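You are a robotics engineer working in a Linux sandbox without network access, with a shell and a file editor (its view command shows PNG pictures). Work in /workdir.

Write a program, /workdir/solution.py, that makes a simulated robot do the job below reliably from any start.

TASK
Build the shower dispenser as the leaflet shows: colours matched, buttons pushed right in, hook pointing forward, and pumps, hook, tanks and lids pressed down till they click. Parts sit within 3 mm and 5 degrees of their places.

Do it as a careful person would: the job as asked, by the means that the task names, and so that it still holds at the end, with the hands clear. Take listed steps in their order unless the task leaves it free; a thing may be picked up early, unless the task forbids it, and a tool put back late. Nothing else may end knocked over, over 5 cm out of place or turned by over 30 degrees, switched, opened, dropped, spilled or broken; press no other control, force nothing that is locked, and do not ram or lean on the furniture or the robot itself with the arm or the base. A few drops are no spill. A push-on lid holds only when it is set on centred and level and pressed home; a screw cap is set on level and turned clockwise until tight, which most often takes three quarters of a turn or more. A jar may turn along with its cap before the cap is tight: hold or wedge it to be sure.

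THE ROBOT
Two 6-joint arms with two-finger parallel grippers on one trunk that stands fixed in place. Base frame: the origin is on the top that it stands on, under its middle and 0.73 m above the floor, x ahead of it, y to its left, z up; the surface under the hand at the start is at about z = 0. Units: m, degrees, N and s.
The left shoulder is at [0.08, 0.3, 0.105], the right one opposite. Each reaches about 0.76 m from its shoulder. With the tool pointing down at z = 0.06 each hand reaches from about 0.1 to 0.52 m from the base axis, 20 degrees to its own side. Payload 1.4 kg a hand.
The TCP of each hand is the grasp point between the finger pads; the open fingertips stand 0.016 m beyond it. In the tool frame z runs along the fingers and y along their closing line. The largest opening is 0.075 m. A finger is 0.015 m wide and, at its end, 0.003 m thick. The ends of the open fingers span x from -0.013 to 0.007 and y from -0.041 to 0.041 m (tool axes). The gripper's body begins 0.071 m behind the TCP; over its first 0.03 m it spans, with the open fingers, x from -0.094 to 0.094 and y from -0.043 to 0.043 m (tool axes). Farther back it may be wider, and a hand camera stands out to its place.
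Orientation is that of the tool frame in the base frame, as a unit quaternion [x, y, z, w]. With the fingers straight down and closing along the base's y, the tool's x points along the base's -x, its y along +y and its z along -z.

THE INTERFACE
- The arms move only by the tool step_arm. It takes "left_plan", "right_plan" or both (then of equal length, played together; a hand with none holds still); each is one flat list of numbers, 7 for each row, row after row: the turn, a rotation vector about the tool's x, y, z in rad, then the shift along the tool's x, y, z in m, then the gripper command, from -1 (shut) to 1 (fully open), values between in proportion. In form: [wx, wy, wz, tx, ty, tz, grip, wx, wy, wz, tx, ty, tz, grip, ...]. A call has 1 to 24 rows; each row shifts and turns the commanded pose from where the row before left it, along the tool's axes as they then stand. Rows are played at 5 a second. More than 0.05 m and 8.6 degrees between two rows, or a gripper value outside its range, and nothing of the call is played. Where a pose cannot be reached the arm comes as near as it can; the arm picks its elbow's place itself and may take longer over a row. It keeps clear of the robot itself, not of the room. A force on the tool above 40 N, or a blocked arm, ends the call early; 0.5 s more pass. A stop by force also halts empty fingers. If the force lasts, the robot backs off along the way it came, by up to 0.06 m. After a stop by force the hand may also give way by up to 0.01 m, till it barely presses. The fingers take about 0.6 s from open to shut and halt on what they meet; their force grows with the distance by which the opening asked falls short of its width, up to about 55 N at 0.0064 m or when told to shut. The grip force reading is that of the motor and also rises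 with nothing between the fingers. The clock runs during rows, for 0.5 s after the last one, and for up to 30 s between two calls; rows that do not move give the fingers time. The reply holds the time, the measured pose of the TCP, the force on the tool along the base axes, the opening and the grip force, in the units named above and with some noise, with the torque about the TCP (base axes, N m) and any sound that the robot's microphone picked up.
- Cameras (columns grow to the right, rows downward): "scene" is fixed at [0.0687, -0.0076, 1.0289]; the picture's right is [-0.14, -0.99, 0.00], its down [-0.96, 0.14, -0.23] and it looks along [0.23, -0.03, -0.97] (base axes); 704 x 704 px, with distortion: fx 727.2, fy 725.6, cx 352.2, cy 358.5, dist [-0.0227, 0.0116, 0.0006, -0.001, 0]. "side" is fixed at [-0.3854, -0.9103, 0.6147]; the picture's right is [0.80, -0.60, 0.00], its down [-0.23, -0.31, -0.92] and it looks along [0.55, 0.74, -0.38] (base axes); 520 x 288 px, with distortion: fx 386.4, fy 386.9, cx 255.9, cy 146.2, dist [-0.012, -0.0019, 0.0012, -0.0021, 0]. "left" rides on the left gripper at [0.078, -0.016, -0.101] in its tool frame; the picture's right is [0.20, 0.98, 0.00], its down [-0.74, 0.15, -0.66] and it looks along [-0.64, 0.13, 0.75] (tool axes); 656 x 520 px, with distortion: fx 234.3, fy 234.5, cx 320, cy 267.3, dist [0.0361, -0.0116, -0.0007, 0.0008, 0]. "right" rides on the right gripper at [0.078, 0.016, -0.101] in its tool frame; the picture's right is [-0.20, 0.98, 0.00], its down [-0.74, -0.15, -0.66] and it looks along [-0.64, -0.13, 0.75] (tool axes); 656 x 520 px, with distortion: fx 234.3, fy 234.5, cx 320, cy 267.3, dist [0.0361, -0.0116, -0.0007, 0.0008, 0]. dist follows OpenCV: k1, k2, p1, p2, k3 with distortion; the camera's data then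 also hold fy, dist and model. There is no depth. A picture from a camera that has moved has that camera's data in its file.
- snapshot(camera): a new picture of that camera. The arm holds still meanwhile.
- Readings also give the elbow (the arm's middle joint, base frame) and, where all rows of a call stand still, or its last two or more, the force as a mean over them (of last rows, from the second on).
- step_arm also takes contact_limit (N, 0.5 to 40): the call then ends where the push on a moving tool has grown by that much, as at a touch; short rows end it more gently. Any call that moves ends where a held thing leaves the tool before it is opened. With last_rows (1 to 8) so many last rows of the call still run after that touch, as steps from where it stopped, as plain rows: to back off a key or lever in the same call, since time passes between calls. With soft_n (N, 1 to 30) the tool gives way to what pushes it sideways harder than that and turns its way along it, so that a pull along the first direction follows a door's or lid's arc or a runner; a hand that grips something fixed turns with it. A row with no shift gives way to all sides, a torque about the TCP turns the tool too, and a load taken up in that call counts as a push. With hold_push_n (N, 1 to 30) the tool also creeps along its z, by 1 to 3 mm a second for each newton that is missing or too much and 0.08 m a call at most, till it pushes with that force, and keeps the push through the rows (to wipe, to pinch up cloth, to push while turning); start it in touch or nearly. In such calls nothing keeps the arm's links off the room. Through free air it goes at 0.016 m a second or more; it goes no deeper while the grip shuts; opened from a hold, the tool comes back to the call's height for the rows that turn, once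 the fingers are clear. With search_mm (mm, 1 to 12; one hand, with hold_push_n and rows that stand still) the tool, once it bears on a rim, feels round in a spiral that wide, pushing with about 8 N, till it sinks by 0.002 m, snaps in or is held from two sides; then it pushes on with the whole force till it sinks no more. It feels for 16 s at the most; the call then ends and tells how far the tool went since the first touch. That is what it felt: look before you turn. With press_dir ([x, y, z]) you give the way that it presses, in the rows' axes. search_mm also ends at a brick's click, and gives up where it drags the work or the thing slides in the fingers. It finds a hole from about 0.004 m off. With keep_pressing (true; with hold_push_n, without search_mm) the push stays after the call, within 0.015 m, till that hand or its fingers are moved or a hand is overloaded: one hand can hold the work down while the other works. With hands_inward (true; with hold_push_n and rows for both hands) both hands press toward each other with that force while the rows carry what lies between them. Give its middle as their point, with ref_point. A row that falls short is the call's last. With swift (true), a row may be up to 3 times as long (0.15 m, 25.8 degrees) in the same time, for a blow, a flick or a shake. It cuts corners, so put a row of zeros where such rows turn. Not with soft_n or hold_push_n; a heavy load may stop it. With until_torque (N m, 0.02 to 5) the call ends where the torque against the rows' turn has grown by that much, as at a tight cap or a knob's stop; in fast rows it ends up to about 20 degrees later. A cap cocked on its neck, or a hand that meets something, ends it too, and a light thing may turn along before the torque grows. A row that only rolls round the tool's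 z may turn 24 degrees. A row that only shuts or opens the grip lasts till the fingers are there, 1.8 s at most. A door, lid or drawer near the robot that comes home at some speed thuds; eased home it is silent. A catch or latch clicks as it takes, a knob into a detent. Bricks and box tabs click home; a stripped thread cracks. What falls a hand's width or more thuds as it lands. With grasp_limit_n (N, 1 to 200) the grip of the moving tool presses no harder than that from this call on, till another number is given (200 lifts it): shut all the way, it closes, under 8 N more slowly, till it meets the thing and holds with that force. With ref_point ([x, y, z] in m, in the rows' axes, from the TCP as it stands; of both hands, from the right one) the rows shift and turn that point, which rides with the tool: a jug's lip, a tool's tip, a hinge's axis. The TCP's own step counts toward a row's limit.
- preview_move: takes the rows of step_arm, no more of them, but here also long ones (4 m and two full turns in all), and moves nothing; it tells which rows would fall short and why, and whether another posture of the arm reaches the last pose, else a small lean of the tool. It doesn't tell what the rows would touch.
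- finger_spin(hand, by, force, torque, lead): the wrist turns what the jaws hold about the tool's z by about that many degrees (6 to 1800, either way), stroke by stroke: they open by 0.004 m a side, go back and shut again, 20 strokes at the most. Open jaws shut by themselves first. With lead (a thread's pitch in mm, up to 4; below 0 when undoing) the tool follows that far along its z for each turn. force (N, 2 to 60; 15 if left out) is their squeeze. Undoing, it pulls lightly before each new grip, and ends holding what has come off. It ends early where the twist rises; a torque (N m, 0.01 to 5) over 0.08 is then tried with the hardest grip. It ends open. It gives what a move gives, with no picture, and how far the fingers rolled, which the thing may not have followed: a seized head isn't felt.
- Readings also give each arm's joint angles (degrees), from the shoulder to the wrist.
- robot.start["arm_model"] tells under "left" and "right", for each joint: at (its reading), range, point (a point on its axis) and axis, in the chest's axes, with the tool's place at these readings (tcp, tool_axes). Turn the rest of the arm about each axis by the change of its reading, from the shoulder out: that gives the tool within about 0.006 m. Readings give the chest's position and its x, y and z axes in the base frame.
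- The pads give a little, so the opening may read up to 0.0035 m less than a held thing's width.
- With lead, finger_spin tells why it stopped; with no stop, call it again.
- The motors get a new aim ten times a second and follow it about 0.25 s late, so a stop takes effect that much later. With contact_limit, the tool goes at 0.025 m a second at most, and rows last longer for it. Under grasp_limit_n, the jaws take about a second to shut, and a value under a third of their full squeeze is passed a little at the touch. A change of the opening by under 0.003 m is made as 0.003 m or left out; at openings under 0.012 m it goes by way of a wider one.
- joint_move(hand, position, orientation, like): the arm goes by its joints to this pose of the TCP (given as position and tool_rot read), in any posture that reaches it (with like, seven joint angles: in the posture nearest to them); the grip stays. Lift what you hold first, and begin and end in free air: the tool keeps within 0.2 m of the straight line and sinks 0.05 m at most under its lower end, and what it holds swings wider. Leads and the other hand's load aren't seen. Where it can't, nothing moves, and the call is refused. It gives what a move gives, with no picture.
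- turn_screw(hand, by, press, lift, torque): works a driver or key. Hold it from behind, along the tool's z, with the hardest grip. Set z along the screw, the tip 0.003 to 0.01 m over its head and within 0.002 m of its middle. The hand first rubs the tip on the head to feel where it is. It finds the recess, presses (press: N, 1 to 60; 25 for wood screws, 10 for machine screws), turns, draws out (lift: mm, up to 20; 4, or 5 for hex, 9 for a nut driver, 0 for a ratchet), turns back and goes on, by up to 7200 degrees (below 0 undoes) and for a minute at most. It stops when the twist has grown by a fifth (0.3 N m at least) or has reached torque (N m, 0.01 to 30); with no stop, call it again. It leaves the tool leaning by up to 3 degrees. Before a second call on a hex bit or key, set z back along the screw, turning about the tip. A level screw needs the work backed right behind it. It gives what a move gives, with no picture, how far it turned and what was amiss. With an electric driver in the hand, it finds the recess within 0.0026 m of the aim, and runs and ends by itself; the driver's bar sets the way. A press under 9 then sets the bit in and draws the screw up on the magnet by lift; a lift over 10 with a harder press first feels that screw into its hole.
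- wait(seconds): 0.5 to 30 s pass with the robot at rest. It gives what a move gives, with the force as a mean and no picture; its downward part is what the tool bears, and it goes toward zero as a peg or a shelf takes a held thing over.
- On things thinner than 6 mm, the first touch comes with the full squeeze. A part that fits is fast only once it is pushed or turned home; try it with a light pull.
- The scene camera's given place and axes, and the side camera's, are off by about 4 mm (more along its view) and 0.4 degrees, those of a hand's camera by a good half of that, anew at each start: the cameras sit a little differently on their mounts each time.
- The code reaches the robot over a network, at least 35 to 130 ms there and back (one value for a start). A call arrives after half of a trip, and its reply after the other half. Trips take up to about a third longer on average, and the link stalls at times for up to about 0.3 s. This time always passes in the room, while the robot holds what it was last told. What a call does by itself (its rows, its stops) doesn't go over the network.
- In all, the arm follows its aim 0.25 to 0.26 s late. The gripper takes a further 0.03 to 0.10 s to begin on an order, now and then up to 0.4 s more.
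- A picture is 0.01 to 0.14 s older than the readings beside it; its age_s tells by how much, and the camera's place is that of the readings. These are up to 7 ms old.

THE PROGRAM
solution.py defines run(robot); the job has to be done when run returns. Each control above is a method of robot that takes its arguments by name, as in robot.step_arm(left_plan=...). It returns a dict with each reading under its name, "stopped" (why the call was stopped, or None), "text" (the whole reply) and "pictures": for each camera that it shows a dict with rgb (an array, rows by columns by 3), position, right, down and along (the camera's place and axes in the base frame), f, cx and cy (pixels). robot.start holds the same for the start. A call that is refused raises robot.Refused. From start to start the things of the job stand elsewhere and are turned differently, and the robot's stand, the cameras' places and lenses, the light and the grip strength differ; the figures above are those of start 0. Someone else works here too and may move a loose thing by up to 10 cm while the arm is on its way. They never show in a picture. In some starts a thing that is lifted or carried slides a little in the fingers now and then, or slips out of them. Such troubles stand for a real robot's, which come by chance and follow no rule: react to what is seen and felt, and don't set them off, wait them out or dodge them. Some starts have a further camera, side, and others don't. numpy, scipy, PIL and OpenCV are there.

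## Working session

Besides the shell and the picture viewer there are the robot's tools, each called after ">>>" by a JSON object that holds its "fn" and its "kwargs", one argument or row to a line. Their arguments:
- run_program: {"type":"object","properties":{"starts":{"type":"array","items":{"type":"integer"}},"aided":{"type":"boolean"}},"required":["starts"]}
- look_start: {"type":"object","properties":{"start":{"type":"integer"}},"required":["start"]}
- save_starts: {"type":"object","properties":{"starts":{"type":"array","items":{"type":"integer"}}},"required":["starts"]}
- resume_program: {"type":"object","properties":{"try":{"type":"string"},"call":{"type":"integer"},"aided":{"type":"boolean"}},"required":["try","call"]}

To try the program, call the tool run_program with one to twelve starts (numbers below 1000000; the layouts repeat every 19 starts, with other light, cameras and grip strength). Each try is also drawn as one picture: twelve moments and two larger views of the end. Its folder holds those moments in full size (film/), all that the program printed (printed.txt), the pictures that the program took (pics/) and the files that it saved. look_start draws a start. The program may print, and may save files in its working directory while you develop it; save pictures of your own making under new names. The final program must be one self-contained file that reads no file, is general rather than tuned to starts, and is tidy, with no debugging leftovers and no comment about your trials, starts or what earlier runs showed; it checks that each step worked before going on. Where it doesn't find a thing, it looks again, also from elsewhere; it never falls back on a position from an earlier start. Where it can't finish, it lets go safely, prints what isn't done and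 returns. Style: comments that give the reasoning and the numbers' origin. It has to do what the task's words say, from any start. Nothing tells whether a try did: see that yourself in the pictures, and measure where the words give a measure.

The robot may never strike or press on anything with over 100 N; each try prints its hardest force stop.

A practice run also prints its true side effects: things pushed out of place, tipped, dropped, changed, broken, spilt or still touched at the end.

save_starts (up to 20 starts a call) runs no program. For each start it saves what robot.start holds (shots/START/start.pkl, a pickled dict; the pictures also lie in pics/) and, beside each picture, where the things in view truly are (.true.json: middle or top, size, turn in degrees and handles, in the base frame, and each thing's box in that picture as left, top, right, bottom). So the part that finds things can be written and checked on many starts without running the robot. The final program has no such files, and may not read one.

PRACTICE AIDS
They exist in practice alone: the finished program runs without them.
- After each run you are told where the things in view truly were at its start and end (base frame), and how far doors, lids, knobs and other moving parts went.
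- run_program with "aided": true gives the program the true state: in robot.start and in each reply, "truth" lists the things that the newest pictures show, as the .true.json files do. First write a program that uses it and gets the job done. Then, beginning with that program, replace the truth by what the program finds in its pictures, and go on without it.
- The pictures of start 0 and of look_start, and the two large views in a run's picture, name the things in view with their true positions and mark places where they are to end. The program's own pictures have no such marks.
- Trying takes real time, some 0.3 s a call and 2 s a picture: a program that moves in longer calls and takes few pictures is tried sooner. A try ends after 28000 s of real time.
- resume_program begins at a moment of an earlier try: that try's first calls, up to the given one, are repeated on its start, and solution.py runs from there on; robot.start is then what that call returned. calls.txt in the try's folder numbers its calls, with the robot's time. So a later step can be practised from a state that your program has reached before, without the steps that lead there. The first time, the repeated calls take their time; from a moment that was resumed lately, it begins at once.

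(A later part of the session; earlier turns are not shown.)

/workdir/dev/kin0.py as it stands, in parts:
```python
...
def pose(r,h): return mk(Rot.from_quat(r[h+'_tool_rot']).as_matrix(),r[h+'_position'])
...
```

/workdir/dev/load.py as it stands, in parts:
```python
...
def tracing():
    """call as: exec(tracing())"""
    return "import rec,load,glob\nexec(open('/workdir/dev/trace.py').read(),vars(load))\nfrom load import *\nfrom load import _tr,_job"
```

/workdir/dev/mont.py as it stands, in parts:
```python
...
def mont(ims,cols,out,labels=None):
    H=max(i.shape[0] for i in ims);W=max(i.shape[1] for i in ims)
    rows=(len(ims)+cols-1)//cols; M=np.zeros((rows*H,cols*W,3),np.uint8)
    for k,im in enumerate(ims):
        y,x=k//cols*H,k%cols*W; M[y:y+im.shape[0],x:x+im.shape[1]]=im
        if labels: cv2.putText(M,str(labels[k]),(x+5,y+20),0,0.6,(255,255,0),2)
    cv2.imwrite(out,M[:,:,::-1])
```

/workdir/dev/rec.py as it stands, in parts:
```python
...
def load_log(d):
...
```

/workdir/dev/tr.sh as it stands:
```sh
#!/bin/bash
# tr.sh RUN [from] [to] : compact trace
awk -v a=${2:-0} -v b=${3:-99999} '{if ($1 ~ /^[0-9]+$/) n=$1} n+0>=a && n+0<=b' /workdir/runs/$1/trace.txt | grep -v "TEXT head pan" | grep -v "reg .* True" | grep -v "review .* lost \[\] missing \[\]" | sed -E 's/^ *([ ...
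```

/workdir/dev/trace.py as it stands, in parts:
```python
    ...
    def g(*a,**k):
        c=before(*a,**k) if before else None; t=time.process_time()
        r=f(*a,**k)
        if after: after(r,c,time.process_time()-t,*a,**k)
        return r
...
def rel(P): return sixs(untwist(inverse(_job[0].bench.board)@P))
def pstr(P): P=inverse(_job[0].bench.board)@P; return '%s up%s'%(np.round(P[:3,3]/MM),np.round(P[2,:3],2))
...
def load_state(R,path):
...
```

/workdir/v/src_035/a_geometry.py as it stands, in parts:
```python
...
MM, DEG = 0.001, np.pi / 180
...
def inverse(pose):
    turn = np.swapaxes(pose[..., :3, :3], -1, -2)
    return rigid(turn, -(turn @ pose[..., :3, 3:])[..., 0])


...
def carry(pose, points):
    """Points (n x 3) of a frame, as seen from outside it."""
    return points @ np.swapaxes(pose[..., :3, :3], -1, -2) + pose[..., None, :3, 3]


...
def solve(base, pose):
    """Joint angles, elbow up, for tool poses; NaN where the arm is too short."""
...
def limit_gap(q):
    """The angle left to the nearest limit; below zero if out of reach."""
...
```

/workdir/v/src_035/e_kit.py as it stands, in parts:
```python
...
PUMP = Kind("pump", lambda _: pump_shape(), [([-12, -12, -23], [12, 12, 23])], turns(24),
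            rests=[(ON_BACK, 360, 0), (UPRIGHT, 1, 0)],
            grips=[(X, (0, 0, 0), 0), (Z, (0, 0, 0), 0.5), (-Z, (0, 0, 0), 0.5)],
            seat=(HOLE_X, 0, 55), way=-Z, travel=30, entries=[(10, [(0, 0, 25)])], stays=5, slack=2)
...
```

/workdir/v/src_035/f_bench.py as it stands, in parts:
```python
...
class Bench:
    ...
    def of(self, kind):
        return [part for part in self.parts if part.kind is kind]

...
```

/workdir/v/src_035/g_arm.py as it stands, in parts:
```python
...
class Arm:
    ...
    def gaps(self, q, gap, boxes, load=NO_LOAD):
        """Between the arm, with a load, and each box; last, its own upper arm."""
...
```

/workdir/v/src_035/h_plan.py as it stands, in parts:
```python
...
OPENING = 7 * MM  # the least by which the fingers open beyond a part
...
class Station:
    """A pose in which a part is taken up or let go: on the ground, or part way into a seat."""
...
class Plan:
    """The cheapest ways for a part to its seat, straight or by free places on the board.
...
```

>>> {"fn": "run_program", "kwargs": {
  "starts": [1145,1146,1147,1148,1149,1150,1151,1152,1153,1154,1155,1156],
  "aided": true
}}

```text
start 1145: the program ran to its end; ended at 1615 s after 697 calls; force stops 0; side effects: none; picture: runs/035_start1145/film.png
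truly, at the start (base frame, m): blue push button middle [0.186, -0.42, 0.023], turned -8.0 degrees; pink push button middle [0.227, 0.078, 0.023], turned 151.0 degrees; green push button middle [0.237, 0.185, 0.023], turned -90.0 degrees; pump unit middle [0.474, 0.017, 0.018], turned 42.0 degrees; blue shampoo tank middle [0.401, -0.286, 0.039], turned -94.0 degrees; blue tank lid middle [0.309, 0.22, 0.021], turned 88.0 degrees; pump unit middle [0.438, -0.135, 0.024], turned -129.0 degrees; pink conditioner tank middle [0.434, 0.187, 0.039], turned -82.0 degrees; pink tank lid middle [0.398, -0.418, 0.021], turned 116.0 degrees; pump unit middle [0.322, -0.265, 0.035], turned -90.0 degrees; green body wash tank middle [0.412, 0.105, 0.06], turned -90.0 degrees; green tank lid middle [0.322, -0.35, 0.021], turned -90.0 degrees; flannel hook middle [0.276, -0.257, 0.02], turned 73.0 degrees; small yellow t-shirt middle [0.407, 0.429, 0.028], its own corners (two of the hem, then the upper outer ends) [[0.344, 0.447, 0.002], [0.373, 0.36, 0.002], [0.403, 0.333, 0.001], [0.363, 0.511, 0.001]], the middle of its top edge [0.507, 0.408, 0.002], 20% lying open; dispenser body middle [0.318, -0.088, 0.057], turned -90.0 degrees; brown work board middle [0.322, -0.075, 0.01], turned -90.0 degrees
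truly, at the end (base frame, m): blue push button middle [0.28, -0.011, 0.037], turned 90.0 degrees; pink push button middle [0.28, -0.075, 0.037], turned 90.0 degrees; green push button middle [0.281, -0.139, 0.037], turned -90.0 degrees; pump unit middle [0.326, -0.139, 0.055], turned -141.0 degrees; blue shampoo tank middle [0.325, -0.011, 0.11], turned -180.0 degrees; blue tank lid middle [0.325, -0.011, 0.16], turned 0.0 degrees; pump unit middle [0.325, -0.011, 0.055], turned -155.0 degrees; pink conditioner tank middle [0.326, -0.075, 0.11], turned -90.0 degrees; pink tank lid middle [0.326, -0.075, 0.16], turned -90.0 degrees; pump unit middle [0.326, -0.075, 0.055], turned 149.0 degrees; green body wash tank middle [0.326, -0.139, 0.11], turned -90.0 degrees; green tank lid middle [0.326, -0.139, 0.16], turned 90.0 degrees; flannel hook middle [0.31, -0.186, 0.062], turned -90.0 degrees
Setback: the pump is not seen where it seemed to be.
All parts are in their places.

start 1146: the program ran to its end; ended at 1817 s after 719 calls; force stops 0; side effects: none; picture: runs/035_start1146/film.png
truly, at the start (base frame, m): blue push button middle [0.149, -0.266, 0.023], turned -117.0 degrees; pink push button middle [0.163, 0.201, 0.023], turned 29.0 degrees; green push button middle [0.163, 0.308, 0.023], turned -176.0 degrees; pump unit middle [0.355, -0.025, 0.024], turned -114.0 degrees; blue shampoo tank middle [0.321, -0.106, 0.039], turned 154.0 degrees; blue tank lid middle [0.238, 0.404, 0.021], turned 87.0 degrees; pump unit middle [0.273, 0.243, 0.024], turned 128.0 degrees; pink conditioner tank middle [0.344, 0.363, 0.039], turned 99.0 degrees; pink tank lid middle [0.359, -0.2, 0.021], turned 93.0 degrees; pump unit middle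 [0.285, -0.284, 0.024], turned -157.0 degrees; green body wash tank middle [0.356, 0.21, 0.039], turned -70.0 degrees; green tank lid middle [0.272, -0.2, 0.021], turned -90.0 degrees; flannel hook middle [0.184, -0.115, 0.036], turned -90.0 degrees; dispenser leaflet middle [0.535, 0.166, 0.133], turned -90.0 degrees; brown work board middle [0.272, 0.075, 0.01], turned -90.0 degrees; dispenser body middle [0.268, 0.062, 0.057], turned -90.0 degrees
truly, at the end (base frame, m): blue push button middle [0.23, 0.14, 0.037], turned 90.0 degrees; pink push button middle [0.23, 0.075, 0.037], turned -90.0 degrees; green push button middle [0.23, 0.012, 0.037], turned 90.0 degrees; pump unit middle [0.275, 0.011, 0.055], turned -171.0 degrees; blue shampoo tank middle [0.275, 0.139, 0.11], turned 90.0 degrees; blue tank lid middle [0.275, 0.139, 0.16], turned -90.0 degrees; pump unit middle [0.275, 0.139, 0.055], turned 172.0 degrees; pink conditioner tank middle [0.275, 0.075, 0.11], turned -180.0 degrees; pink tank lid middle [0.275, 0.075, 0.16], turned -179.0 degrees; pump unit middle [0.275, 0.075, 0.055], turned -156.0 degrees; green body wash tank middle [0.275, 0.011, 0.11], turned 90.0 degrees; green tank lid middle [0.275, 0.011, 0.16], turned -179.0 degrees; flannel hook middle [0.26, -0.035, 0.062], turned -90.0 degrees; small yellow t-shirt middle [0.357, 0.579, 0.028], its own corners (two of the hem, then the upper outer ends) [[0.294, 0.597, 0.002], [0.323, 0.51, 0.002], [0.353, 0.483, 0.001], [0.313, 0.661, 0.001]], the middle of its top edge [0.457, 0.558, 0.002], 20% lying open
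Setback: the left arm was stopped (stopped in row 6 (left hand): the arm was blocked (forearm on something outside); the commanded pose is now the measured one).
Setback: the right arm was stopped (stopped in row 11 (right hand): the held thing left the tool; the commanded pose is now the measured one).
All parts are in their places.

start 1147: the program ran to its end; ended at 1631 s after 682 calls; force stops 0; side effects: none; picture: runs/035_start1147/film.png
truly, at the start (base frame, m): blue push button middle [0.218, -0.228, 0.023], turned 78.0 degrees; pink push button middle [0.224, 0.147, 0.023], turned 32.0 degrees; green push button middle [0.233, 0.264, 0.023], turned 169.0 degrees; pump unit middle [0.414, 0.294, 0.024], turned -14.0 degrees; blue shampoo tank middle [0.384, -0.152, 0.039], turned 161.0 degrees; blue tank lid middle [0.323, 0.344, 0.021], turned 140.0 degrees; pump unit middle [0.498, 0.352, 0.012], turned -127.0 degrees; pink conditioner tank middle [0.435, 0.224, 0.039], turned -68.0 degrees; pink tank lid middle [0.331, -0.238, 0.021], turned -111.0 degrees; pump unit middle [0.433, -0.291, 0.024], turned 158.0 degrees; green body wash tank middle [0.445, 0.142, 0.039], turned 118.0 degrees; green tank lid middle [0.296, -0.354, 0.016], turned -49.0 degrees; flannel hook middle [0.223, -0.16, 0.02], turned 35.0 degrees; small yellow t-shirt middle [0.407, 0.529, 0.028], its own corners (two of the hem, then the upper outer ends) [[0.344, 0.547, 0.002], [0.373, 0.46, 0.002], [0.403, 0.433, 0.001], [0.363, 0.611, 0.001]], the middle of its top edge [0.507, 0.508, 0.002], 20% lying open; brown work board middle [0.322, 0.025, 0.01], turned -90.0 degrees; dispenser body middle [0.318, 0.012, 0.057], turned -90.0 degrees
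truly, at the end (base frame, m): blue push button middle [0.28, 0.088, 0.037], turned -90.0 degrees; pink push button middle [0.28, 0.025, 0.037], turned 90.0 degrees; green push button middle [0.28, -0.039, 0.037], turned 90.0 degrees; pump unit middle [0.325, 0.089, 0.055], turned -177.0 degrees; blue shampoo tank middle [0.325, 0.089, 0.11], turned 90.0 degrees; blue tank lid middle [0.325, 0.089, 0.16], turned 91.0 degrees; pump unit middle [0.325, -0.039, 0.055], turned -62.0 degrees; pink conditioner tank middle [0.325, 0.025, 0.11], turned -90.0 degrees; pink tank lid middle [0.325, 0.025, 0.16], turned -89.0 degrees; pump unit middle [0.325, 0.025, 0.055], turned 80.0 degrees; green body wash tank middle [0.325, -0.039, 0.11], turned -89.0 degrees; green tank lid middle [0.325, -0.039, 0.16], turned 1.0 degrees; flannel hook middle [0.31, -0.086, 0.062], turned -90.0 degrees
Setback: the pump is not where it was.
All parts are in their places.

start 1148: the program ran to its end; ended at 2936 s after 869 calls; force stops 0; side effects: none; picture: runs/035_start1148/film.png
truly, at the start (base frame, m): blue push button middle [0.241, -0.373, 0.023], turned -62.0 degrees; pink push button middle [0.251, 0.079, 0.023], turned 75.0 degrees; green push button middle [0.237, 0.185, 0.023], turned -90.0 degrees; pump unit middle [0.55, 0.166, 0.012], turned 18.0 degrees; blue shampoo tank middle [0.341, -0.27, 0.039], turned -41.0 degrees; blue tank lid middle [0.312, 0.252, 0.021], turned -91.0 degrees; pump unit middle [0.453, 0.226, 0.024], turned 145.0 degrees; pink conditioner tank middle [0.387, 0.177, 0.039], turned -179.0 degrees; pink tank lid middle [0.383, -0.446, 0.017], turned 10.0 degrees; pump unit middle [0.432, -0.21, 0.024], turned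 143.0 degrees; green body wash tank middle [0.406, 0.059, 0.039], turned -82.0 degrees; green tank lid middle [0.322, -0.35, 0.021], turned -90.0 degrees; flannel hook middle [0.215, -0.238, 0.02], turned -96.0 degrees; small yellow t-shirt middle [0.407, 0.429, 0.028], its own corners (two of the hem, then the upper outer ends) [[0.344, 0.447, 0.002], [0.373, 0.36, 0.002], [0.403, 0.333, 0.001], [0.363, 0.511, 0.001]], the middle of its top edge [0.507, 0.408, 0.002], 20% lying open; dispenser body middle [0.318, -0.088, 0.057], turned -90.0 degrees; brown work board middle [0.322, -0.075, 0.01], turned -90.0 degrees
truly, at the end (base frame, m): blue push button middle [0.241, -0.373, 0.023], turned -62.0 degrees; pink push button middle [0.251, 0.079, 0.023], turned 75.0 degrees; green push button middle [0.237, 0.185, 0.023], turned -90.0 degrees; pump unit middle [0.641, 0.144, 0.012], turned 99.0 degrees; blue shampoo tank middle [0.341, -0.27, 0.039], turned -43.0 degrees; blue tank lid middle [0.312, 0.252, 0.021], turned -91.0 degrees; pump unit middle [0.325, -0.139, 0.055], turned 149.0 degrees; pink conditioner tank middle [0.387, 0.177, 0.039], turned -178.0 degrees; pink tank lid middle [0.383, -0.447, 0.017], turned 9.0 degrees; pump unit middle [0.325, -0.011, 0.055], turned -171.0 degrees; green body wash tank middle [0.406, 0.059, 0.039], turned -84.0 degrees; green tank lid middle [0.322, -0.35, 0.021], turned -90.0 degrees; flannel hook middle [0.215, -0.238, 0.02], turned -96.0 degrees
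Setback: the pump is not where it was.
Setback: there is no way to take the pump.
Setback: the pump is not seen where it seemed to be.
Setback: there is no way to take the pump.
Setback: the pump is not seen where it seemed to be.
Setback: there is no way to take the pump.
Setback: the pump is not seen where it seemed to be.
Setback: the pump is not to be found.
Setback: the pump is not to be found.
Setback: the pump is not to be found.
Setback: the pump is not to be found.
Setback: the pump is not to be found.
Setback: the pump is not to be found.
Setback: the pump is not to be found.
Setback: the pump is not to be found.
Setback: the pump is not to be found.
Setback: the pump is not to be found.
Setback: the pump is not to be found.
Setback: the pump is not to be found.
Setback: the pump is not to be found.
Setback: the pump is not to be found.
Setback: the pump is not to be found.
Setback: the pump is not to be found.
Setback: the pump is not to be found.
Setback: the pump is not to be found.
Setback: the pump is not to be found.
Setback: the pump is not to be found.
Setback: the pump is not to be found.
failed <run_path>.Cap
Not done: pump, blue button, pink button, green button, hook, blue tank, pink tank, green tank, blue lid, pink lid, green lid.

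start 1149: the program ran to its end; ended at 1743 s after 703 calls; force stops 0; side effects: none; picture: runs/035_start1149/film.png
truly, at the start (base frame, m): blue push button middle [0.173, -0.226, 0.023], turned 159.0 degrees; pink push button middle [0.221, 0.253, 0.023], turned 29.0 degrees; green push button middle [0.172, 0.327, 0.023], turned 121.0 degrees; pump unit middle [0.34, 0.186, 0.024], turned -88.0 degrees; blue shampoo tank middle [0.381, -0.113, 0.039], turned 2.0 degrees; blue tank lid middle [0.272, 0.38, 0.021], turned -90.0 degrees; pump unit middle [0.436, 0.32, 0.012], turned -43.0 degrees; pink conditioner tank middle [0.362, 0.355, 0.06], turned -90.0 degrees; pink tank lid middle [0.37, -0.281, 0.021], turned -18.0 degrees; pump unit middle [0.307, -0.115, 0.024], turned 52.0 degrees; green body wash tank middle [0.288, 0.308, 0.039], turned 173.0 degrees; green tank lid middle [0.265, -0.255, 0.021], turned -5.0 degrees; flannel hook middle [0.19, -0.091, 0.02], turned -38.0 degrees; dispenser leaflet middle [0.545, 0.074, 0.133], turned -89.0 degrees; brown work board middle [0.272, 0.075, 0.01], turned -90.0 degrees; dispenser body middle [0.268, 0.062, 0.057], turned -90.0 degrees
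truly, at the end (base frame, m): blue push button middle [0.231, 0.139, 0.037], turned -90.0 degrees; pink push button middle [0.23, 0.076, 0.037], turned -90.0 degrees; green push button middle [0.231, 0.011, 0.037], turned -90.0 degrees; pump unit middle [0.276, 0.076, 0.055], turned -151.0 degrees; blue shampoo tank middle [0.276, 0.14, 0.11], turned 91.0 degrees; blue tank lid middle [0.276, 0.14, 0.16], turned 91.0 degrees; pump unit middle [0.276, 0.012, 0.055], turned 167.0 degrees; pink conditioner tank middle [0.276, 0.076, 0.11], turned 180.0 degrees; pink tank lid middle [0.276, 0.076, 0.16], turned -1.0 degrees; pump unit middle [0.276, 0.14, 0.055], turned -141.0 degrees; green body wash tank middle [0.276, 0.012, 0.11], turned -89.0 degrees; green tank lid middle [0.276, 0.012, 0.16], turned -90.0 degrees; flannel hook middle [0.26, -0.035, 0.062], turned -90.0 degrees; small yellow t-shirt middle [0.357, 0.579, 0.028], its own corners (two of the hem, then the upper outer ends) [[0.294, 0.597, 0.002], [0.323, 0.51, 0.002], [0.353, 0.483, 0.001], [0.313, 0.661, 0.001]], the middle of its top edge [0.457, 0.558, 0.002], 20% lying open
Setback: there is no way to take the pump.
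Setback: the green button is not seen where it seemed to be.
All parts are in their places.

start 1150: the program ran to its end; ended at 1459 s after 629 calls; force stops 0; side effects: none; picture: runs/035_start1150/film.png
truly, at the start (base frame, m): blue push button middle [0.198, -0.425, 0.023], turned 169.0 degrees; pink push button middle [0.237, 0.105, 0.023], turned -90.0 degrees; green push button middle [0.224, 0.166, 0.023], turned -161.0 degrees; pump unit middle [0.293, 0.158, 0.024], turned 110.0 degrees; blue shampoo tank middle [0.431, -0.262, 0.039], turned -57.0 degrees; blue tank lid middle [0.322, 0.23, 0.021], turned -90.0 degrees; pump unit middle [0.424, -0.125, 0.024], turned 118.0 degrees; pink conditioner tank middle [0.426, 0.151, 0.039], turned 2.0 degrees; pink tank lid middle [0.445, -0.407, 0.021], turned 92.0 degrees; pump unit middle [0.353, -0.338, 0.024], turned -155.0 degrees; green body wash tank middle [0.413, 0.069, 0.039], turned 64.0 degrees; green tank lid middle [0.316, -0.439, 0.02], turned -115.0 degrees; flannel hook middle [0.256, -0.341, 0.02], turned -102.0 degrees; small yellow t-shirt middle [0.407, 0.429, 0.028], its own corners (two of the hem, then the upper outer ends) [[0.344, 0.447, 0.002], [0.373, 0.36, 0.002], [0.403, 0.333, 0.001], [0.363, 0.511, 0.001]], the middle of its top edge [0.507, 0.408, 0.002], 20% lying open; dispenser body middle [0.318, -0.088, 0.057], turned -90.0 degrees; brown work board middle [0.322, -0.075, 0.01], turned -90.0 degrees
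truly, at the end (base frame, m): blue push button middle [0.28, -0.012, 0.037], turned -90.0 degrees; pink push button middle [0.28, -0.076, 0.037], turned -90.0 degrees; green push button middle [0.28, -0.14, 0.037], turned 90.0 degrees; pump unit middle [0.325, -0.012, 0.055], turned 152.0 degrees; blue shampoo tank middle [0.325, -0.012, 0.11], turned 90.0 degrees; blue tank lid middle [0.325, -0.012, 0.16], turned -90.0 degrees; pump unit middle [0.325, -0.076, 0.055], turned 155.0 degrees; pink conditioner tank middle [0.325, -0.076, 0.11], turned 90.0 degrees; pink tank lid middle [0.325, -0.076, 0.16], turned -90.0 degrees; pump unit middle [0.325, -0.14, 0.055], turned 144.0 degrees; green body wash tank middle [0.325, -0.14, 0.11], turned 90.0 degrees; green tank lid middle [0.325, -0.14, 0.16], turned 89.0 degrees; flannel hook middle [0.31, -0.186, 0.062], turned -90.0 degrees
All parts are in their places.

start 1151: the program ran to its end; ended at 1950 s after 801 calls; force stops 0; side effects: none; picture: runs/035_start1151/film.png
truly, at the start (base frame, m): blue push button middle [0.164, -0.175, 0.023], turned -57.0 degrees; pink push button middle [0.157, 0.204, 0.023], turned 168.0 degrees; green push button middle [0.146, 0.36, 0.023], turned 170.0 degrees; pump unit middle [0.332, 0.011, 0.024], turned -76.0 degrees; blue shampoo tank middle [0.332, -0.11, 0.039], turned 9.0 degrees; blue tank lid middle [0.272, 0.38, 0.021], turned -90.0 degrees; pump unit middle [0.452, 0.314, 0.012], turned 19.0 degrees; pink conditioner tank middle [0.357, 0.322, 0.039], turned 141.0 degrees; pink tank lid middle [0.332, -0.279, 0.021], turned -6.0 degrees; pump unit middle [0.478, -0.211, 0.012], turned 54.0 degrees; green body wash tank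 middle [0.366, 0.216, 0.039], turned -96.0 degrees; green tank lid middle [0.272, -0.2, 0.021], turned -90.0 degrees; flannel hook middle [0.184, -0.115, 0.036], turned -90.0 degrees; dispenser leaflet middle [0.542, 0.061, 0.133], turned -92.0 degrees; dispenser body middle [0.268, 0.062, 0.057], turned -90.0 degrees; brown work board middle [0.272, 0.075, 0.01], turned -90.0 degrees
truly, at the end (base frame, m): blue push button middle [0.231, 0.139, 0.037], turned 90.0 degrees; pink push button middle [0.231, 0.075, 0.037], turned 90.0 degrees; green push button middle [0.231, 0.011, 0.037], turned -90.0 degrees; pump unit middle [0.276, 0.075, 0.055], turned 29.0 degrees; blue shampoo tank middle [0.276, 0.139, 0.11], turned 91.0 degrees; blue tank lid middle [0.276, 0.139, 0.16], turned 91.0 degrees; pump unit middle [0.276, 0.139, 0.055], turned 172.0 degrees; pink conditioner tank middle [0.276, 0.075, 0.11], turned -179.0 degrees; pink tank lid middle [0.276, 0.075, 0.16], turned 0.0 degrees; pump unit middle [0.276, 0.011, 0.055], turned 178.0 degrees; green body wash tank middle [0.276, 0.011, 0.11], turned -90.0 degrees; green tank lid middle [0.276, 0.011, 0.16], turned 179.0 degrees; flannel hook middle [0.26, -0.035, 0.062], turned -90.0 degrees; small yellow t-shirt middle [0.357, 0.579, 0.028], its own corners (two of the hem, then the upper outer ends) [[0.294, 0.597, 0.002], [0.323, 0.51, 0.002], [0.353, 0.483, 0.001], [0.313, 0.661, 0.001]], the middle of its top edge [0.457, 0.558, 0.002], 20% lying open
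Setback: the pink tank has shifted in the fingers.
Setback: the blue tank has shifted in the fingers.
Setback: the right arm was stopped (stopped in row 16 (right hand): the held thing left the tool; the commanded pose is now the measured one).
All parts are in their places.

start 1152: the program ran to its end; ended at 1677 s after 699 calls; force stops 0; side effects: none; picture: runs/035_start1152/film.png
truly, at the start (base frame, m): blue push button middle [0.288, -0.363, 0.023], turned -170.0 degrees; pink push button middle [0.271, 0.116, 0.023], turned -60.0 degrees; green push button middle [0.195, 0.258, 0.023], turned -41.0 degrees; pump unit middle [0.418, -0.132, 0.024], turned -134.0 degrees; blue shampoo tank middle [0.337, -0.199, 0.039], turned 164.0 degrees; blue tank lid middle [0.322, 0.28, 0.021], turned -90.0 degrees; pump unit middle [0.362, 0.147, 0.024], turned 107.0 degrees; pink conditioner tank middle [0.431, 0.287, 0.039], turned -104.0 degrees; pink tank lid middle [0.412, -0.325, 0.021], turned -90.0 degrees; pump unit middle [0.42, -0.381, 0.024], turned -128.0 degrees; green body wash tank middle [0.432, 0.123, 0.039], turned 40.0 degrees; green tank lid middle [0.322, -0.3, 0.021], turned -90.0 degrees; flannel hook middle [0.227, -0.28, 0.02], turned 149.0 degrees; small yellow t-shirt middle [0.407, 0.479, 0.028], its own corners (two of the hem, then the upper outer ends) [[0.344, 0.497, 0.002], [0.373, 0.41, 0.002], [0.403, 0.383, 0.001], [0.363, 0.561, 0.001]], the middle of its top edge [0.507, 0.458, 0.002], 20% lying open; dispenser body middle [0.318, -0.038, 0.057], turned -90.0 degrees; brown work board middle [0.322, -0.025, 0.01], turned -90.0 degrees
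truly, at the end (base frame, m): blue push button middle [0.28, 0.039, 0.037], turned 90.0 degrees; pink push button middle [0.28, -0.025, 0.037], turned -90.0 degrees; green push button middle [0.28, -0.089, 0.037], turned -90.0 degrees; pump unit middle [0.325, -0.025, 0.055], turned -156.0 degrees; blue shampoo tank middle [0.325, 0.039, 0.11], turned 0.0 degrees; blue tank lid middle [0.325, 0.039, 0.16], turned -180.0 degrees; pump unit middle [0.325, -0.089, 0.055], turned 155.0 degrees; pink conditioner tank middle [0.325, -0.025, 0.11], turned 90.0 degrees; pink tank lid middle [0.325, -0.025, 0.16], turned 0.0 degrees; pump unit middle [0.325, 0.039, 0.055], turned 171.0 degrees; green body wash tank middle [0.325, -0.089, 0.11], turned -89.0 degrees; green tank lid middle [0.325, -0.089, 0.16], turned -89.0 degrees; flannel hook middle [0.31, -0.136, 0.062], turned -90.0 degrees
Setback: the left arm was stopped (stopped in row 17 (left hand): the held thing left the tool; the commanded pose is now the measured one).
All parts are in their places.

start 1153: the program ran to its end; ended at 1819 s after 771 calls; force stops 0; side effects: none; picture: runs/035_start1153/film.png
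truly, at the start (base frame, m): blue push button middle [0.248, -0.262, 0.023], turned -100.0 degrees; pink push button middle [0.26, 0.244, 0.023], turned 77.0 degrees; green push button middle [0.2, 0.3, 0.023], turned -159.0 degrees; pump unit middle [0.54, 0.398, 0.012], turned 32.0 degrees; blue shampoo tank middle [0.4, -0.204, 0.039], turned 82.0 degrees; blue tank lid middle [0.303, 0.334, 0.021], turned -19.0 degrees; pump unit middle [0.412, 0.251, 0.024], turned 176.0 degrees; pink conditioner tank middle [0.412, 0.305, 0.06], turned -90.0 degrees; pink tank lid middle [0.419, -0.32, 0.021], turned -93.0 degrees; pump unit middle [0.434, -0.114, 0.024], turned 144.0 degrees; green body wash tank middle [0.406, 0.178, 0.039], turned 157.0 degrees; green tank lid middle [0.326, -0.321, 0.021], turned 63.0 degrees; flannel hook middle [0.234, -0.165, 0.036], turned -90.0 degrees; small yellow t-shirt middle [0.407, 0.529, 0.028], its own corners (two of the hem, then the upper outer ends) [[0.344, 0.547, 0.002], [0.373, 0.46, 0.002], [0.403, 0.433, 0.001], [0.363, 0.611, 0.001]], the middle of its top edge [0.507, 0.508, 0.002], 20% lying open; brown work board middle [0.322, 0.025, 0.01], turned -90.0 degrees; dispenser body middle [0.317, 0.012, 0.057], turned -90.0 degrees
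truly, at the end (base frame, m): blue push button middle [0.28, 0.089, 0.037], turned 90.0 degrees; pink push button middle [0.28, 0.025, 0.037], turned 90.0 degrees; green push button middle [0.28, -0.039, 0.037], turned 90.0 degrees; pump unit middle [0.325, 0.025, 0.055], turned 61.0 degrees; blue shampoo tank middle [0.325, 0.089, 0.11], turned 90.0 degrees; blue tank lid middle [0.325, 0.089, 0.16], turned -180.0 degrees; pump unit middle [0.325, 0.089, 0.055], turned -146.0 degrees; pink conditioner tank middle [0.325, 0.025, 0.11], turned -90.0 degrees; pink tank lid middle [0.325, 0.025, 0.16], turned 0.0 degrees; pump unit middle [0.325, -0.039, 0.055], turned -176.0 degrees; green body wash tank middle [0.325, -0.039, 0.11], turned -90.0 degrees; green tank lid middle [0.325, -0.039, 0.16], turned 1.0 degrees; flannel hook middle [0.31, -0.085, 0.062], turned -90.0 degrees
Setback: the green button has shifted in the fingers.
All parts are in their places.

start 1154: the program ran to its end; ended at 1754 s after 691 calls; force stops 0; side effects: none; picture: runs/035_start1154/film.png
truly, at the start (base frame, m): blue push button middle [0.175, -0.229, 0.023], turned 20.0 degrees; pink push button middle [0.221, 0.249, 0.023], turned -119.0 degrees; green push button middle [0.156, 0.361, 0.023], turned 118.0 degrees; pump unit middle [0.407, -0.008, 0.024], turned 140.0 degrees; blue shampoo tank middle [0.305, -0.093, 0.039], turned 4.0 degrees; blue tank lid middle [0.272, 0.38, 0.021], turned -90.0 degrees; pump unit middle [0.342, 0.116, 0.024], turned 150.0 degrees; pink conditioner tank middle [0.392, 0.397, 0.039], turned -14.0 degrees; pink tank lid middle [0.378, -0.29, 0.02], turned -57.0 degrees; pump unit middle [0.095, 0.038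, 0.012], turned 166.0 degrees; green body wash tank middle [0.39, 0.242, 0.039], turned -1.0 degrees; green tank lid middle [0.278, -0.233, 0.021], turned 83.0 degrees; flannel hook middle [0.178, -0.09, 0.02], turned 141.0 degrees; dispenser leaflet middle [0.542, 0.075, 0.133], turned -90.0 degrees; brown work board middle [0.272, 0.075, 0.01], turned -90.0 degrees; dispenser body middle [0.268, 0.062, 0.057], turned -90.0 degrees
truly, at the end (base frame, m): blue push button middle [0.23, 0.14, 0.037], turned 90.0 degrees; pink push button middle [0.23, 0.075, 0.037], turned -90.0 degrees; green push button middle [0.231, 0.012, 0.037], turned -90.0 degrees; pump unit middle [0.276, 0.075, 0.055], turned -178.0 degrees; blue shampoo tank middle [0.276, 0.139, 0.11], turned 91.0 degrees; blue tank lid middle [0.276, 0.139, 0.16], turned 90.0 degrees; pump unit middle [0.276, 0.139, 0.055], turned -136.0 degrees; pink conditioner tank middle [0.276, 0.075, 0.11], turned -180.0 degrees; pink tank lid middle [0.276, 0.075, 0.16], turned 90.0 degrees; pump unit middle [0.276, 0.011, 0.055], turned 26.0 degrees; green body wash tank middle [0.276, 0.011, 0.11], turned -90.0 degrees; green tank lid middle [0.276, 0.011, 0.16], turned 0.0 degrees; flannel hook middle [0.26, -0.035, 0.062], turned -90.0 degrees; small yellow t-shirt middle [0.357, 0.579, 0.028], its own corners (two of the hem, then the upper outer ends) [[0.294, 0.597, 0.002], [0.323, 0.51, 0.002], [0.353, 0.483, 0.001], [0.313, 0.661, 0.001]], the middle of its top edge [0.457, 0.558, 0.002], 20% lying open
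All parts are in their places.

start 1155: the program ran to its end; ended at 1927 s after 840 calls; force stops 0; side effects: none; picture: runs/035_start1155/film.png
truly, at the start (base frame, m): blue push button middle [0.238, -0.326, 0.023], turned -46.0 degrees; pink push button middle [0.22, 0.22, 0.023], turned 1.0 degrees; green push button middle [0.224, 0.291, 0.023], turned 43.0 degrees; pump unit middle [0.32, 0.176, 0.024], turned 90.0 degrees; blue shampoo tank middle [0.441, -0.185, 0.039], turned 2.0 degrees; blue tank lid middle [0.328, 0.32, 0.021], turned 56.0 degrees; pump unit middle [0.501, 0.327, 0.012], turned -63.0 degrees; pink conditioner tank middle [0.412, 0.305, 0.06], turned -90.0 degrees; pink tank lid middle [0.424, -0.342, 0.019], turned -115.0 degrees; pump unit middle [0.37, -0.136, 0.024], turned -102.0 degrees; green body wash tank middle [0.401, 0.194, 0.039], turned -174.0 degrees; green tank lid middle [0.319, -0.32, 0.021], turned -82.0 degrees; flannel hook middle [0.296, -0.216, 0.02], turned 178.0 degrees; small yellow t-shirt middle [0.407, 0.529, 0.028], its own corners (two of the hem, then the upper outer ends) [[0.344, 0.547, 0.002], [0.373, 0.46, 0.002], [0.403, 0.433, 0.001], [0.363, 0.611, 0.001]], the middle of its top edge [0.507, 0.508, 0.002], 20% lying open; brown work board middle [0.322, 0.025, 0.01], turned -90.0 degrees; dispenser body middle [0.317, 0.012, 0.057], turned -90.0 degrees
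truly, at the end (base frame, m): blue push button middle [0.28, 0.088, 0.037], turned -90.0 degrees; pink push button middle [0.28, 0.024, 0.037], turned -90.0 degrees; green push button middle [0.279, -0.04, 0.037], turned -90.0 degrees; pump unit middle [0.325, -0.04, 0.055], turned -157.0 degrees; blue shampoo tank middle [0.325, 0.088, 0.11], turned 180.0 degrees; blue tank lid middle [0.325, 0.088, 0.16], turned -90.0 degrees; pump unit middle [0.325, 0.088, 0.055], turned -166.0 degrees; pink conditioner tank middle [0.325, 0.024, 0.11], turned 180.0 degrees; pink tank lid middle [0.325, 0.024, 0.16], turned 89.0 degrees; pump unit middle [0.325, 0.024, 0.055], turned 170.0 degrees; green body wash tank middle [0.325, -0.04, 0.11], turned -90.0 degrees; green tank lid middle [0.325, -0.04, 0.16], turned 0.0 degrees; flannel hook middle [0.309, -0.086, 0.062], turned -90.0 degrees
Setback: the hook does not go into its seat.
All parts are in their places.

start 1156: the program ran to its end; ended at 1562 s after 650 calls; force stops 0; side effects: none; picture: runs/035_start1156/film.png
truly, at the start (base frame, m): blue push button middle [0.187, -0.495, 0.023], turned 79.0 degrees; pink push button middle [0.251, -0.036, 0.023], turned -161.0 degrees; green push button middle [0.237, 0.085, 0.023], turned -90.0 degrees; pump unit middle [0.404, -0.242, 0.024], turned 64.0 degrees; blue shampoo tank middle [0.45, -0.429, 0.039], turned 1.0 degrees; blue tank lid middle [0.295, 0.146, 0.021], turned 174.0 degrees; pump unit middle [0.409, -0.176, 0.024], turned 106.0 degrees; pink conditioner tank middle [0.356, 0.051, 0.039], turned -73.0 degrees; pink tank lid middle [0.436, -0.503, 0.021], turned -81.0 degrees; pump unit middle [0.324, -0.509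, 0.024], turned 154.0 degrees; green body wash tank middle [0.445, -0.057, 0.04], turned -157.0 degrees; green tank lid middle [0.322, -0.45, 0.021], turned -90.0 degrees; flannel hook middle [0.256, -0.385, 0.02], turned -147.0 degrees; small yellow t-shirt middle [0.407, 0.329, 0.028], its own corners (two of the hem, then the upper outer ends) [[0.344, 0.347, 0.002], [0.373, 0.26, 0.002], [0.403, 0.233, 0.001], [0.363, 0.411, 0.001]], the middle of its top edge [0.507, 0.308, 0.002], 20% lying open; dispenser body middle [0.318, -0.188, 0.057], turned -90.0 degrees; brown work board middle [0.322, -0.175, 0.01], turned -90.0 degrees
truly, at the end (base frame, m): blue push button middle [0.28, -0.111, 0.037], turned 90.0 degrees; pink push button middle [0.28, -0.175, 0.037], turned -90.0 degrees; green push button middle [0.28, -0.239, 0.037], turned -90.0 degrees; pump unit middle [0.325, -0.111, 0.055], turned 140.0 degrees; blue shampoo tank middle [0.325, -0.111, 0.11], turned 90.0 degrees; blue tank lid middle [0.325, -0.111, 0.16], turned -91.0 degrees; pump unit middle [0.325, -0.239, 0.055], turned 127.0 degrees; pink conditioner tank middle [0.325, -0.175, 0.11], turned 180.0 degrees; pink tank lid middle [0.325, -0.175, 0.16], turned -90.0 degrees; pump unit middle [0.325, -0.175, 0.055], turned -166.0 degrees; green body wash tank middle [0.325, -0.239, 0.11], turned 91.0 degrees; green tank lid middle [0.325, -0.239, 0.16], turned -89.0 degrees; flannel hook middle [0.31, -0.286, 0.062], turned -90.0 degrees
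Setback: the right arm was stopped (stopped in row 15 (right hand): the held thing left the tool; the commanded pose is now the measured one).
All parts are in their places.
```

```bash
cd /workdir; bash dev/tr.sh 035_start1148 0 260 | grep -E "pick|place|TROUBLE|ADVANCE|unblock|SHOVE|HOME|review|look_at" | uniq | cut -c1-170 | head -60
```

```text
36 ADVANCE ['pump', 'pump', 'pump']
37 pick pump [114 -122 24] up[-1 0 -0] cost 3.7 right lean 10 w24 true [114 -122 24] tilt 90 yaw 143.0, est-true [0.5 -0.5 -0.2]
37 pick pump [234 254 12] up[-1 0 -0] cost 2.4 left lean 40 w24 true [232 254 12] tilt 90 yaw 18.0, est-true [1.8 -0.2 -0.2]
37 pick pump [136 314 24] up[-1 -0 0] cost 3.7 left lean 0 w24 true [135 314 24] tilt 90 yaw 145.0, est-true [1.1 0.4 -0.2]
37 pick pump [234 254 12] up[-1 0 -0] cost 2.4 left lean 40 w24 true [232 254 12] tilt 90 yaw 18.0, est-true [1.8 -0.2 -0.2]
40 review True lost ['pump'] missing []
40 TROUBLE the pump is not where it was 
40 ADVANCE ['pump', 'pump', 'pump']
43 pick pump [114 -122 24] up[-1 0 -0] cost 3.7 right lean 10 w24 true [114 -122 24] tilt 90 yaw 143.0, est-true [0.5 -0.5 -0.2]
43 pick pump [325 232 12] up[-1 0 0] cost inf left lean 90 w24 true [323 232 12] tilt 90 yaw 99.0, est-true [2.2 -0.2 -0.2]
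43 pick pump [136 314 24] up[-1 -0 0] cost 3.7 left lean 0 w24 true [135 314 24] tilt 90 yaw 145.0, est-true [1.1 0.4 -0.2]
46 pick pump [135 315 24] up[-1 -0 0] cost 3.1 left lean 0 w24 true [135 314 24] tilt 90 yaw 145.0, est-true [-0.3 0.9 -0.2]
51 place stage [-100 100 24] up[-1 0 0] lean 1
58 pick pump [-100 100 24] up[-1 0 0] cost 1.6 right lean 50 w24 true [-103 100 24] tilt 90 yaw 120.0, est-true [3 0 -0.2]
63 pick pump [-101 101 24] up[-1 -0 -0] cost 1.0 right lean 50 w24 true [-103 100 24] tilt 90 yaw 120.0, est-true [2.4 1.3 0.2]
68 place SEAT10 [8 -51 75] up[0 0 1] lean 39
80 ADVANCE ['pump', 'pump', 'pump']
88 HOME pump true [7 -51 55] tilt 0 yaw 149.0, est-true [0.5 0 -0]
88 ADVANCE ['pump', 'pump']
91 pick pump [114 -122 24] up[-1 0 -0] cost 3.7 right lean 10 w24 true [113 -122 24] tilt 90 yaw 172.0, est-true [1.5 -0.5 -0.2]
91 pick pump [325 232 12] up[-1 0 0] cost inf left lean 90 w24 true [323 232 12] tilt 90 yaw 99.0, est-true [2.2 -0.2 -0.2]
91 pick pump [114 -122 24] up[-1 0 -0] cost 3.7 right lean 10 w24 true [113 -122 24] tilt 90 yaw 172.0, est-true [1.5 -0.5 -0.2]
94 pick pump [113 -121 24] up[-1 0 0] cost 3.1 right lean 10 w24 true [113 -122 24] tilt 90 yaw 172.0, est-true [0.1 0.6 -0]
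99 place stage [-100 0 24] up[-1 0 0] lean 10
105 pick pump [-100 0 24] up[-1 0 0] cost 1.6 left lean 50 w24 true [-100 1 24] tilt 90 yaw -150.0, est-true [0 -1 -0.2]
111 pick pump [-99 -0 24] up[-1 0 -0] cost 1.0 left lean 50 w24 true [-100 1 24] tilt 90 yaw -150.0, est-true [1.4 -1.5 0.2]
116 place SEAT10 [8 77 75] up[0 0 1] lean 40
128 ADVANCE ['pump', 'pump']
138 HOME pump true [7 77 55] tilt 0 yaw -171.0, est-true [0.5 -0 -0]
138 ADVANCE ['pump']
141 pick pump [325 232 12] up[-1 0 0] cost inf left lean 90 w24 true [323 232 12] tilt 90 yaw 99.0, est-true [2.2 -0.2 -0.2]
141 unblock pump inf
141 pick pump [325 232 12] up[-1 0 0] cost inf left lean 90 w24 true [323 232 12] tilt 90 yaw 99.0, est-true [2.2 -0.2 -0.2]
141 TROUBLE there is no way to take the pump 
141 ADVANCE ['pump']
142 pick pump [325 232 12] up[-1 0 0] cost inf left lean 90 w24 true [323 232 12] tilt 90 yaw 99.0, est-true [2.2 -0.2 -0.2]
142 look_at [325 232 12]
142 TROUBLE the pump is not seen where it seemed to be 
142 ADVANCE ['pump']
143 pick pump [325 232 12] up[-1 0 0] cost inf left lean 90 w24 true [323 232 12] tilt 90 yaw 99.0, est-true [2.2 -0.2 -0.2]
143 unblock pump inf
143 pick pump [325 232 12] up[-1 0 0] cost inf left lean 90 w24 true [323 232 12] tilt 90 yaw 99.0, est-true [2.2 -0.2 -0.2]
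143 TROUBLE there is no way to take the pump 
143 ADVANCE ['pump']
144 pick pump [325 232 12] up[-1 0 0] cost inf left lean 90 w24 true [323 232 12] tilt 90 yaw 99.0, est-true [2.2 -0.2 -0.2]
144 look_at [325 232 12]
144 TROUBLE the pump is not seen where it seemed to be 
144 ADVANCE ['pump']
145 pick pump [325 232 12] up[-1 0 0] cost inf left lean 90 w24 true [323 232 12] tilt 90 yaw 99.0, est-true [2.2 -0.2 -0.2]
145 unblock pump inf
145 pick pump [325 232 12] up[-1 0 0] cost inf left lean 90 w24 true [323 232 12] tilt 90 yaw 99.0, est-true [2.2 -0.2 -0.2]
145 TROUBLE there is no way to take the pump 
145 ADVANCE ['pump']
146 pick pump [325 232 12] up[-1 0 0] cost inf left lean 90 w24 true [323 232 12] tilt 90 yaw 99.0, est-true [2.2 -0.2 -0.2]
146 look_at [325 232 12]
146 TROUBLE the pump is not seen where it seemed to be 
146 ADVANCE ['pump']
147 review False lost [] missing ['pump']
148 review False lost [] missing ['pump']
148 look_at [65 0 25]
```

View /workdir/runs/035_start1148/film.png

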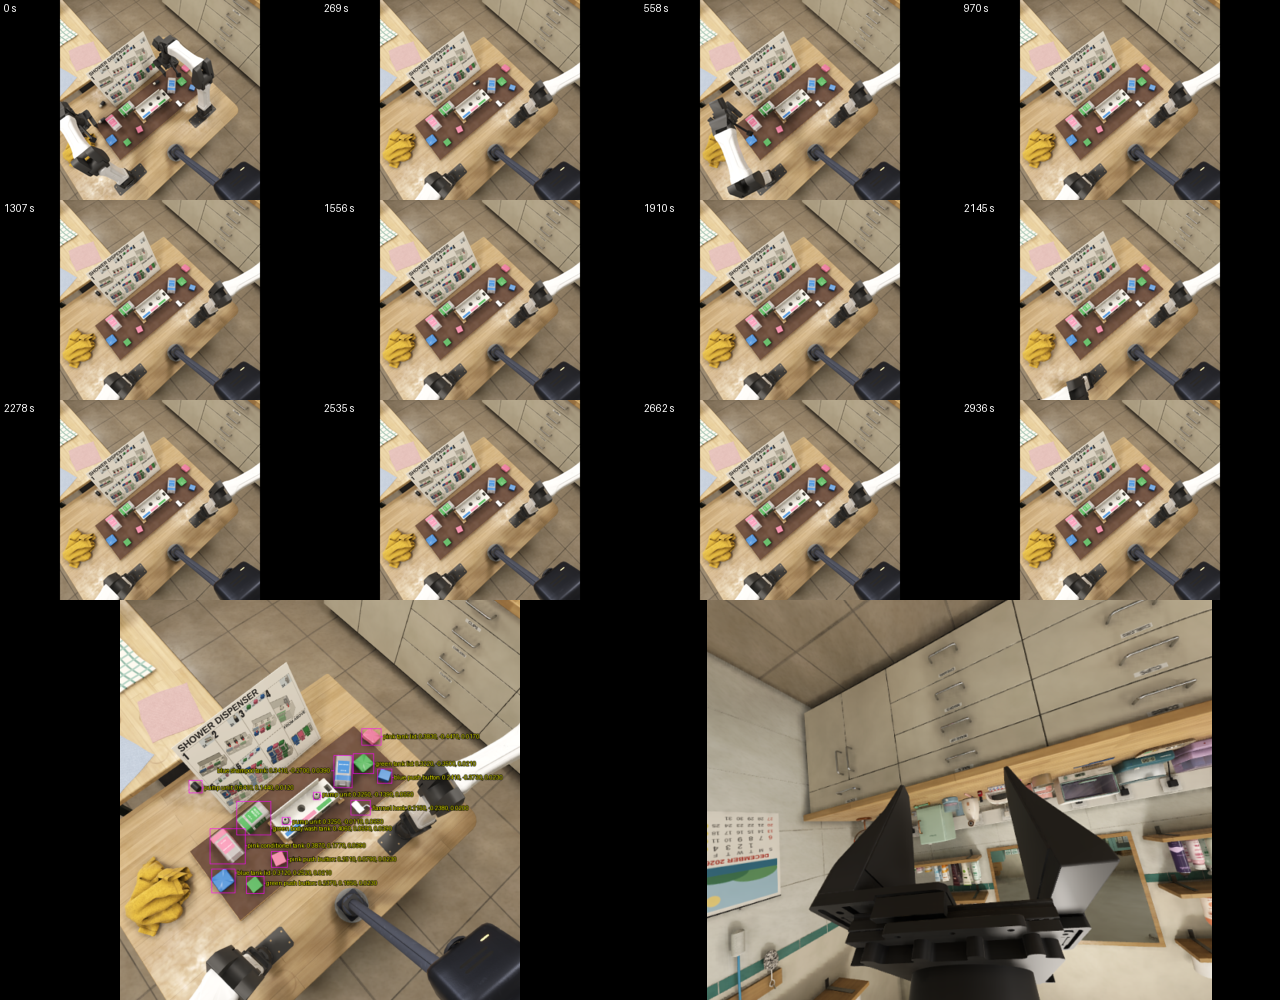

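```bash
cd /workdir/dev; export OMP_NUM_THREADS=1 OPENBLAS_NUM_THREADS=1; cat moved.py | head -30; grep -n "def leaflet_shape" -A22 ../src/b_shapes.py; cat > t99.py <<'E'
from load import *
exec(tracing())
class R0:
    start={}; Refused=KeyError
job=load_state(R0(),'../runs/035_start1148/st/state_138.pkl'); b=job.bench
part=[p for p in b.of(PUMP) if not p.home][0]; print(pstr(part.pose),'leaflet',pstr(b.leaflet),rel(b.leaflet))
print('pump in leaflet',carry(inverse(b.leaflet),part.pose[None,:3,3])/MM)
plan=Plan(b,job.arms,part); here=Station(part.kind,part.pose,plan.boxes)
for k,bx in enumerate(here.boxes): print(k,pstr(bx[0]),bx[1]/MM)
arm=job.arms[0]
tools=(here.pose@part.kind.twins@part.kind.grasps[:,None]); some=(abs(tools[...,2,1])<.35)&(tools[...,2,2]<.1); W=np.broadcast_to(part.kind.widths[:,None],some.shape)[some]; tools=tools[some]
q=arm.solve(tools); ok=limit_gap(q)>2*DEG; g=arm.gaps(q[ok],W[ok]+OPENING,here.boxes)
print(len(tools),ok.sum()); k=np.argsort(-g.min(1))[:10]
for i in k: print(W[ok][i],'lean',np.round(np.arccos(-tools[ok][i][2,2])/DEG),tools[ok][i][:3,2],tools[ok][i][:3,0],g[i].argmin(),np.round(g[i].min()/MM,1),np.round(g[i][:2]/MM,1), np.round(limit_gap(q[ok][i])/DEG))
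L=rec.load_log('../runs/035_start1148'); ims=[]
for n in (40,43):
    for c,p in L[n][2]['pictures'].items(): ims.append(cv2.resize(cv2.imdecode(p['rgb'],1),None,fx=1.4,fy=1.4))
print(L[0][2]['pictures'].keys())
mont(ims,2,'../v/a.png')
E
python3 t99.py
```

```text
"""things that truly moved while no hand was near"""
import sys,rec,numpy as np
for d in sys.argv[1:]:
    L=rec.load_log(d); last={}; near={}; out=[]
    for n,(nm,k,r) in enumerate(L):
        if not isinstance(r,dict): continue
        tcps=[np.array(r[h+'_position']) for h in('left','right') if h+'_position' in r]
        for a,(p,m) in last.items():
            if any(np.linalg.norm(p-t)<0.06 for t in tcps): near[a]=True
        T=r.get('truth') or []
        for t in T:
            a=t['name']; p=np.array(t['centre'])
            if a=='pump unit': continue
            if a in last and np.linalg.norm(p-last[a][0])>0.003 and not near.get(a): out.append('%d-%d %s %s->%s'%(last[a][1],n,a,np.round(last[a][0]*1e3).astype(int),np.round(p*1e3).astype(int)))
            if a not in last or nm=='snapshot': near[a]=any(np.linalg.norm(p-t)<0.06 for t in globals().get('prev',[]))
            last[a]=(p,n)
        if tcps: prev=tcps
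    print(d.split('/')[-1],out); del L
180:def leaflet_shape():
181-    """The card in its own frame: it stands on the y axis and faces -x."""
182-    shape = Shape(10)
183-    shape.patch(oblong(152 * Z, -210 * Y, 151 * Z), "grey")
184-    shape.solid(block([0, -210, 0], [3, 210, 304]))
185-    shape.spacing = 4
186-    for colour, y in zip(COLOURS, (-122, -148, -174)):  # the lids in the plan view
187-        shape.patch(oblong(np.array([0, y, 69]), -11 * Y, 12 * Z), colour)
188-    return shape.finish()
189-
190-
191-def finger_shape(gap):
192-    """Both fingers in the tool frame, as their own camera sees them."""
193-    shape = Shape(2)
194-    to_camera = unit([0.6, 0, -0.8])
195-    for side in (1, -1):
196-        def at(x, y, z):
197-            return np.array([x, side * (y + gap / MM / 2), z])
198-        shape.edge(at(5.7, 3.1, 15), at(5.8, 7.5, -11), "dark", to_camera, -side * Y)
199-        shape.edge(at(5.8, 7.5, -11), at(6, 21.6, -45), "dark", to_camera, -side * Y)
200-        for _ in range(3):
201-            shape.edge(at(5.7, 0.6, 16.2), at(5.7, 2.2, 16.2), "dark", to_camera, -Z)
202-        shape.edge(at(-9, -0.15, 12), at(-38, 1.05, -21), "dark", to_camera, side * Y)
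[325. 232.  12.] up[-1.  0.  0.] leaflet [174. -13.   0.] up[-0.51 -0.    0.86] [-0.87 30.44  3.03 174.47 -12.75  0.18]
pump in leaflet [[135.21 236.05  93.14]]
0 [-120.   86.  -25.] up[0. 0. 1.] [700. 900.  25.]
1 [ 4. 13.  6.] up[0. 0. 1.] [140. 360.   6.]
2 [39. 11. 51.] up[0. 0. 1.] [ 2. 96. 51.]
3 [314.  -5.  94.] up[-0.51 -0.    0.86] [ 77.5 210.  152. ]
4 [-320.   86.   55.] up[0. 0. 1.] [40. 40. 55.]
5 [-468.   86.  397.] up[0.42 0.   0.91] [ 30.  30. 350.]
6 [-259.  386.   50.] up[0. 0. 1.] [38. 38. 50.]
7 [-261. -214.   50.] up[0. 0. 1.] [38. 38. 50.]
192 21
0.024 lean 33.0 [ 0.53 -0.15 -0.84] [-0.84 -0.25 -0.48] 3 -12.8 [-0.2 56.2] 15.0
0.024 lean 42.0 [ 0.66 -0.11 -0.74] [-0.73 -0.27 -0.62] 3 -19.3 [-0.3 36.3] 38.0
0.024 lean 52.0 [ 0.78 -0.06 -0.62] [-0.61 -0.29 -0.74] 3 -25.7 [-0.3 23. ] 53.0
0.024 lean 60.0 [ 0.86  0.12 -0.5 ] [-0.49 -0.07 -0.87] 3 -29.0 [-27.8  21.6] 52.0
0.024 lean 50.0 [ 0.76  0.11 -0.64] [-0.64 -0.09 -0.77] 3 -30.7 [-3.8 22.4] 44.0
0.024 lean 61.0 [ 0.88 -0.01 -0.48] [-0.46 -0.29 -0.84] 3 -31.9 [-22.8  21.9] 62.0
0.024 lean 80.0 [ 0.98  0.14 -0.17] [-0.17 -0.02 -0.98] 0 -32.3 [-32.3 -15.2] 37.0
0.024 lean 80.0 [ 0.98  0.09 -0.17] [-0.14 -0.28 -0.95] 0 -34.6 [-34.6 -18.3] 33.0
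0.046 lean 75.0 [ 0.14 -0.96 -0.26] [-0.04  0.26 -0.97] 0 -39.1 [-39.1  91.8] 5.0
0.024 lean 90.0 [0.99 0.14 0.  ] [ 0.  0. -1.] 1 -39.4 [-38.8 -39.4] 16.0
dict_keys(['scene', 'right', 'left', 'side'])
```

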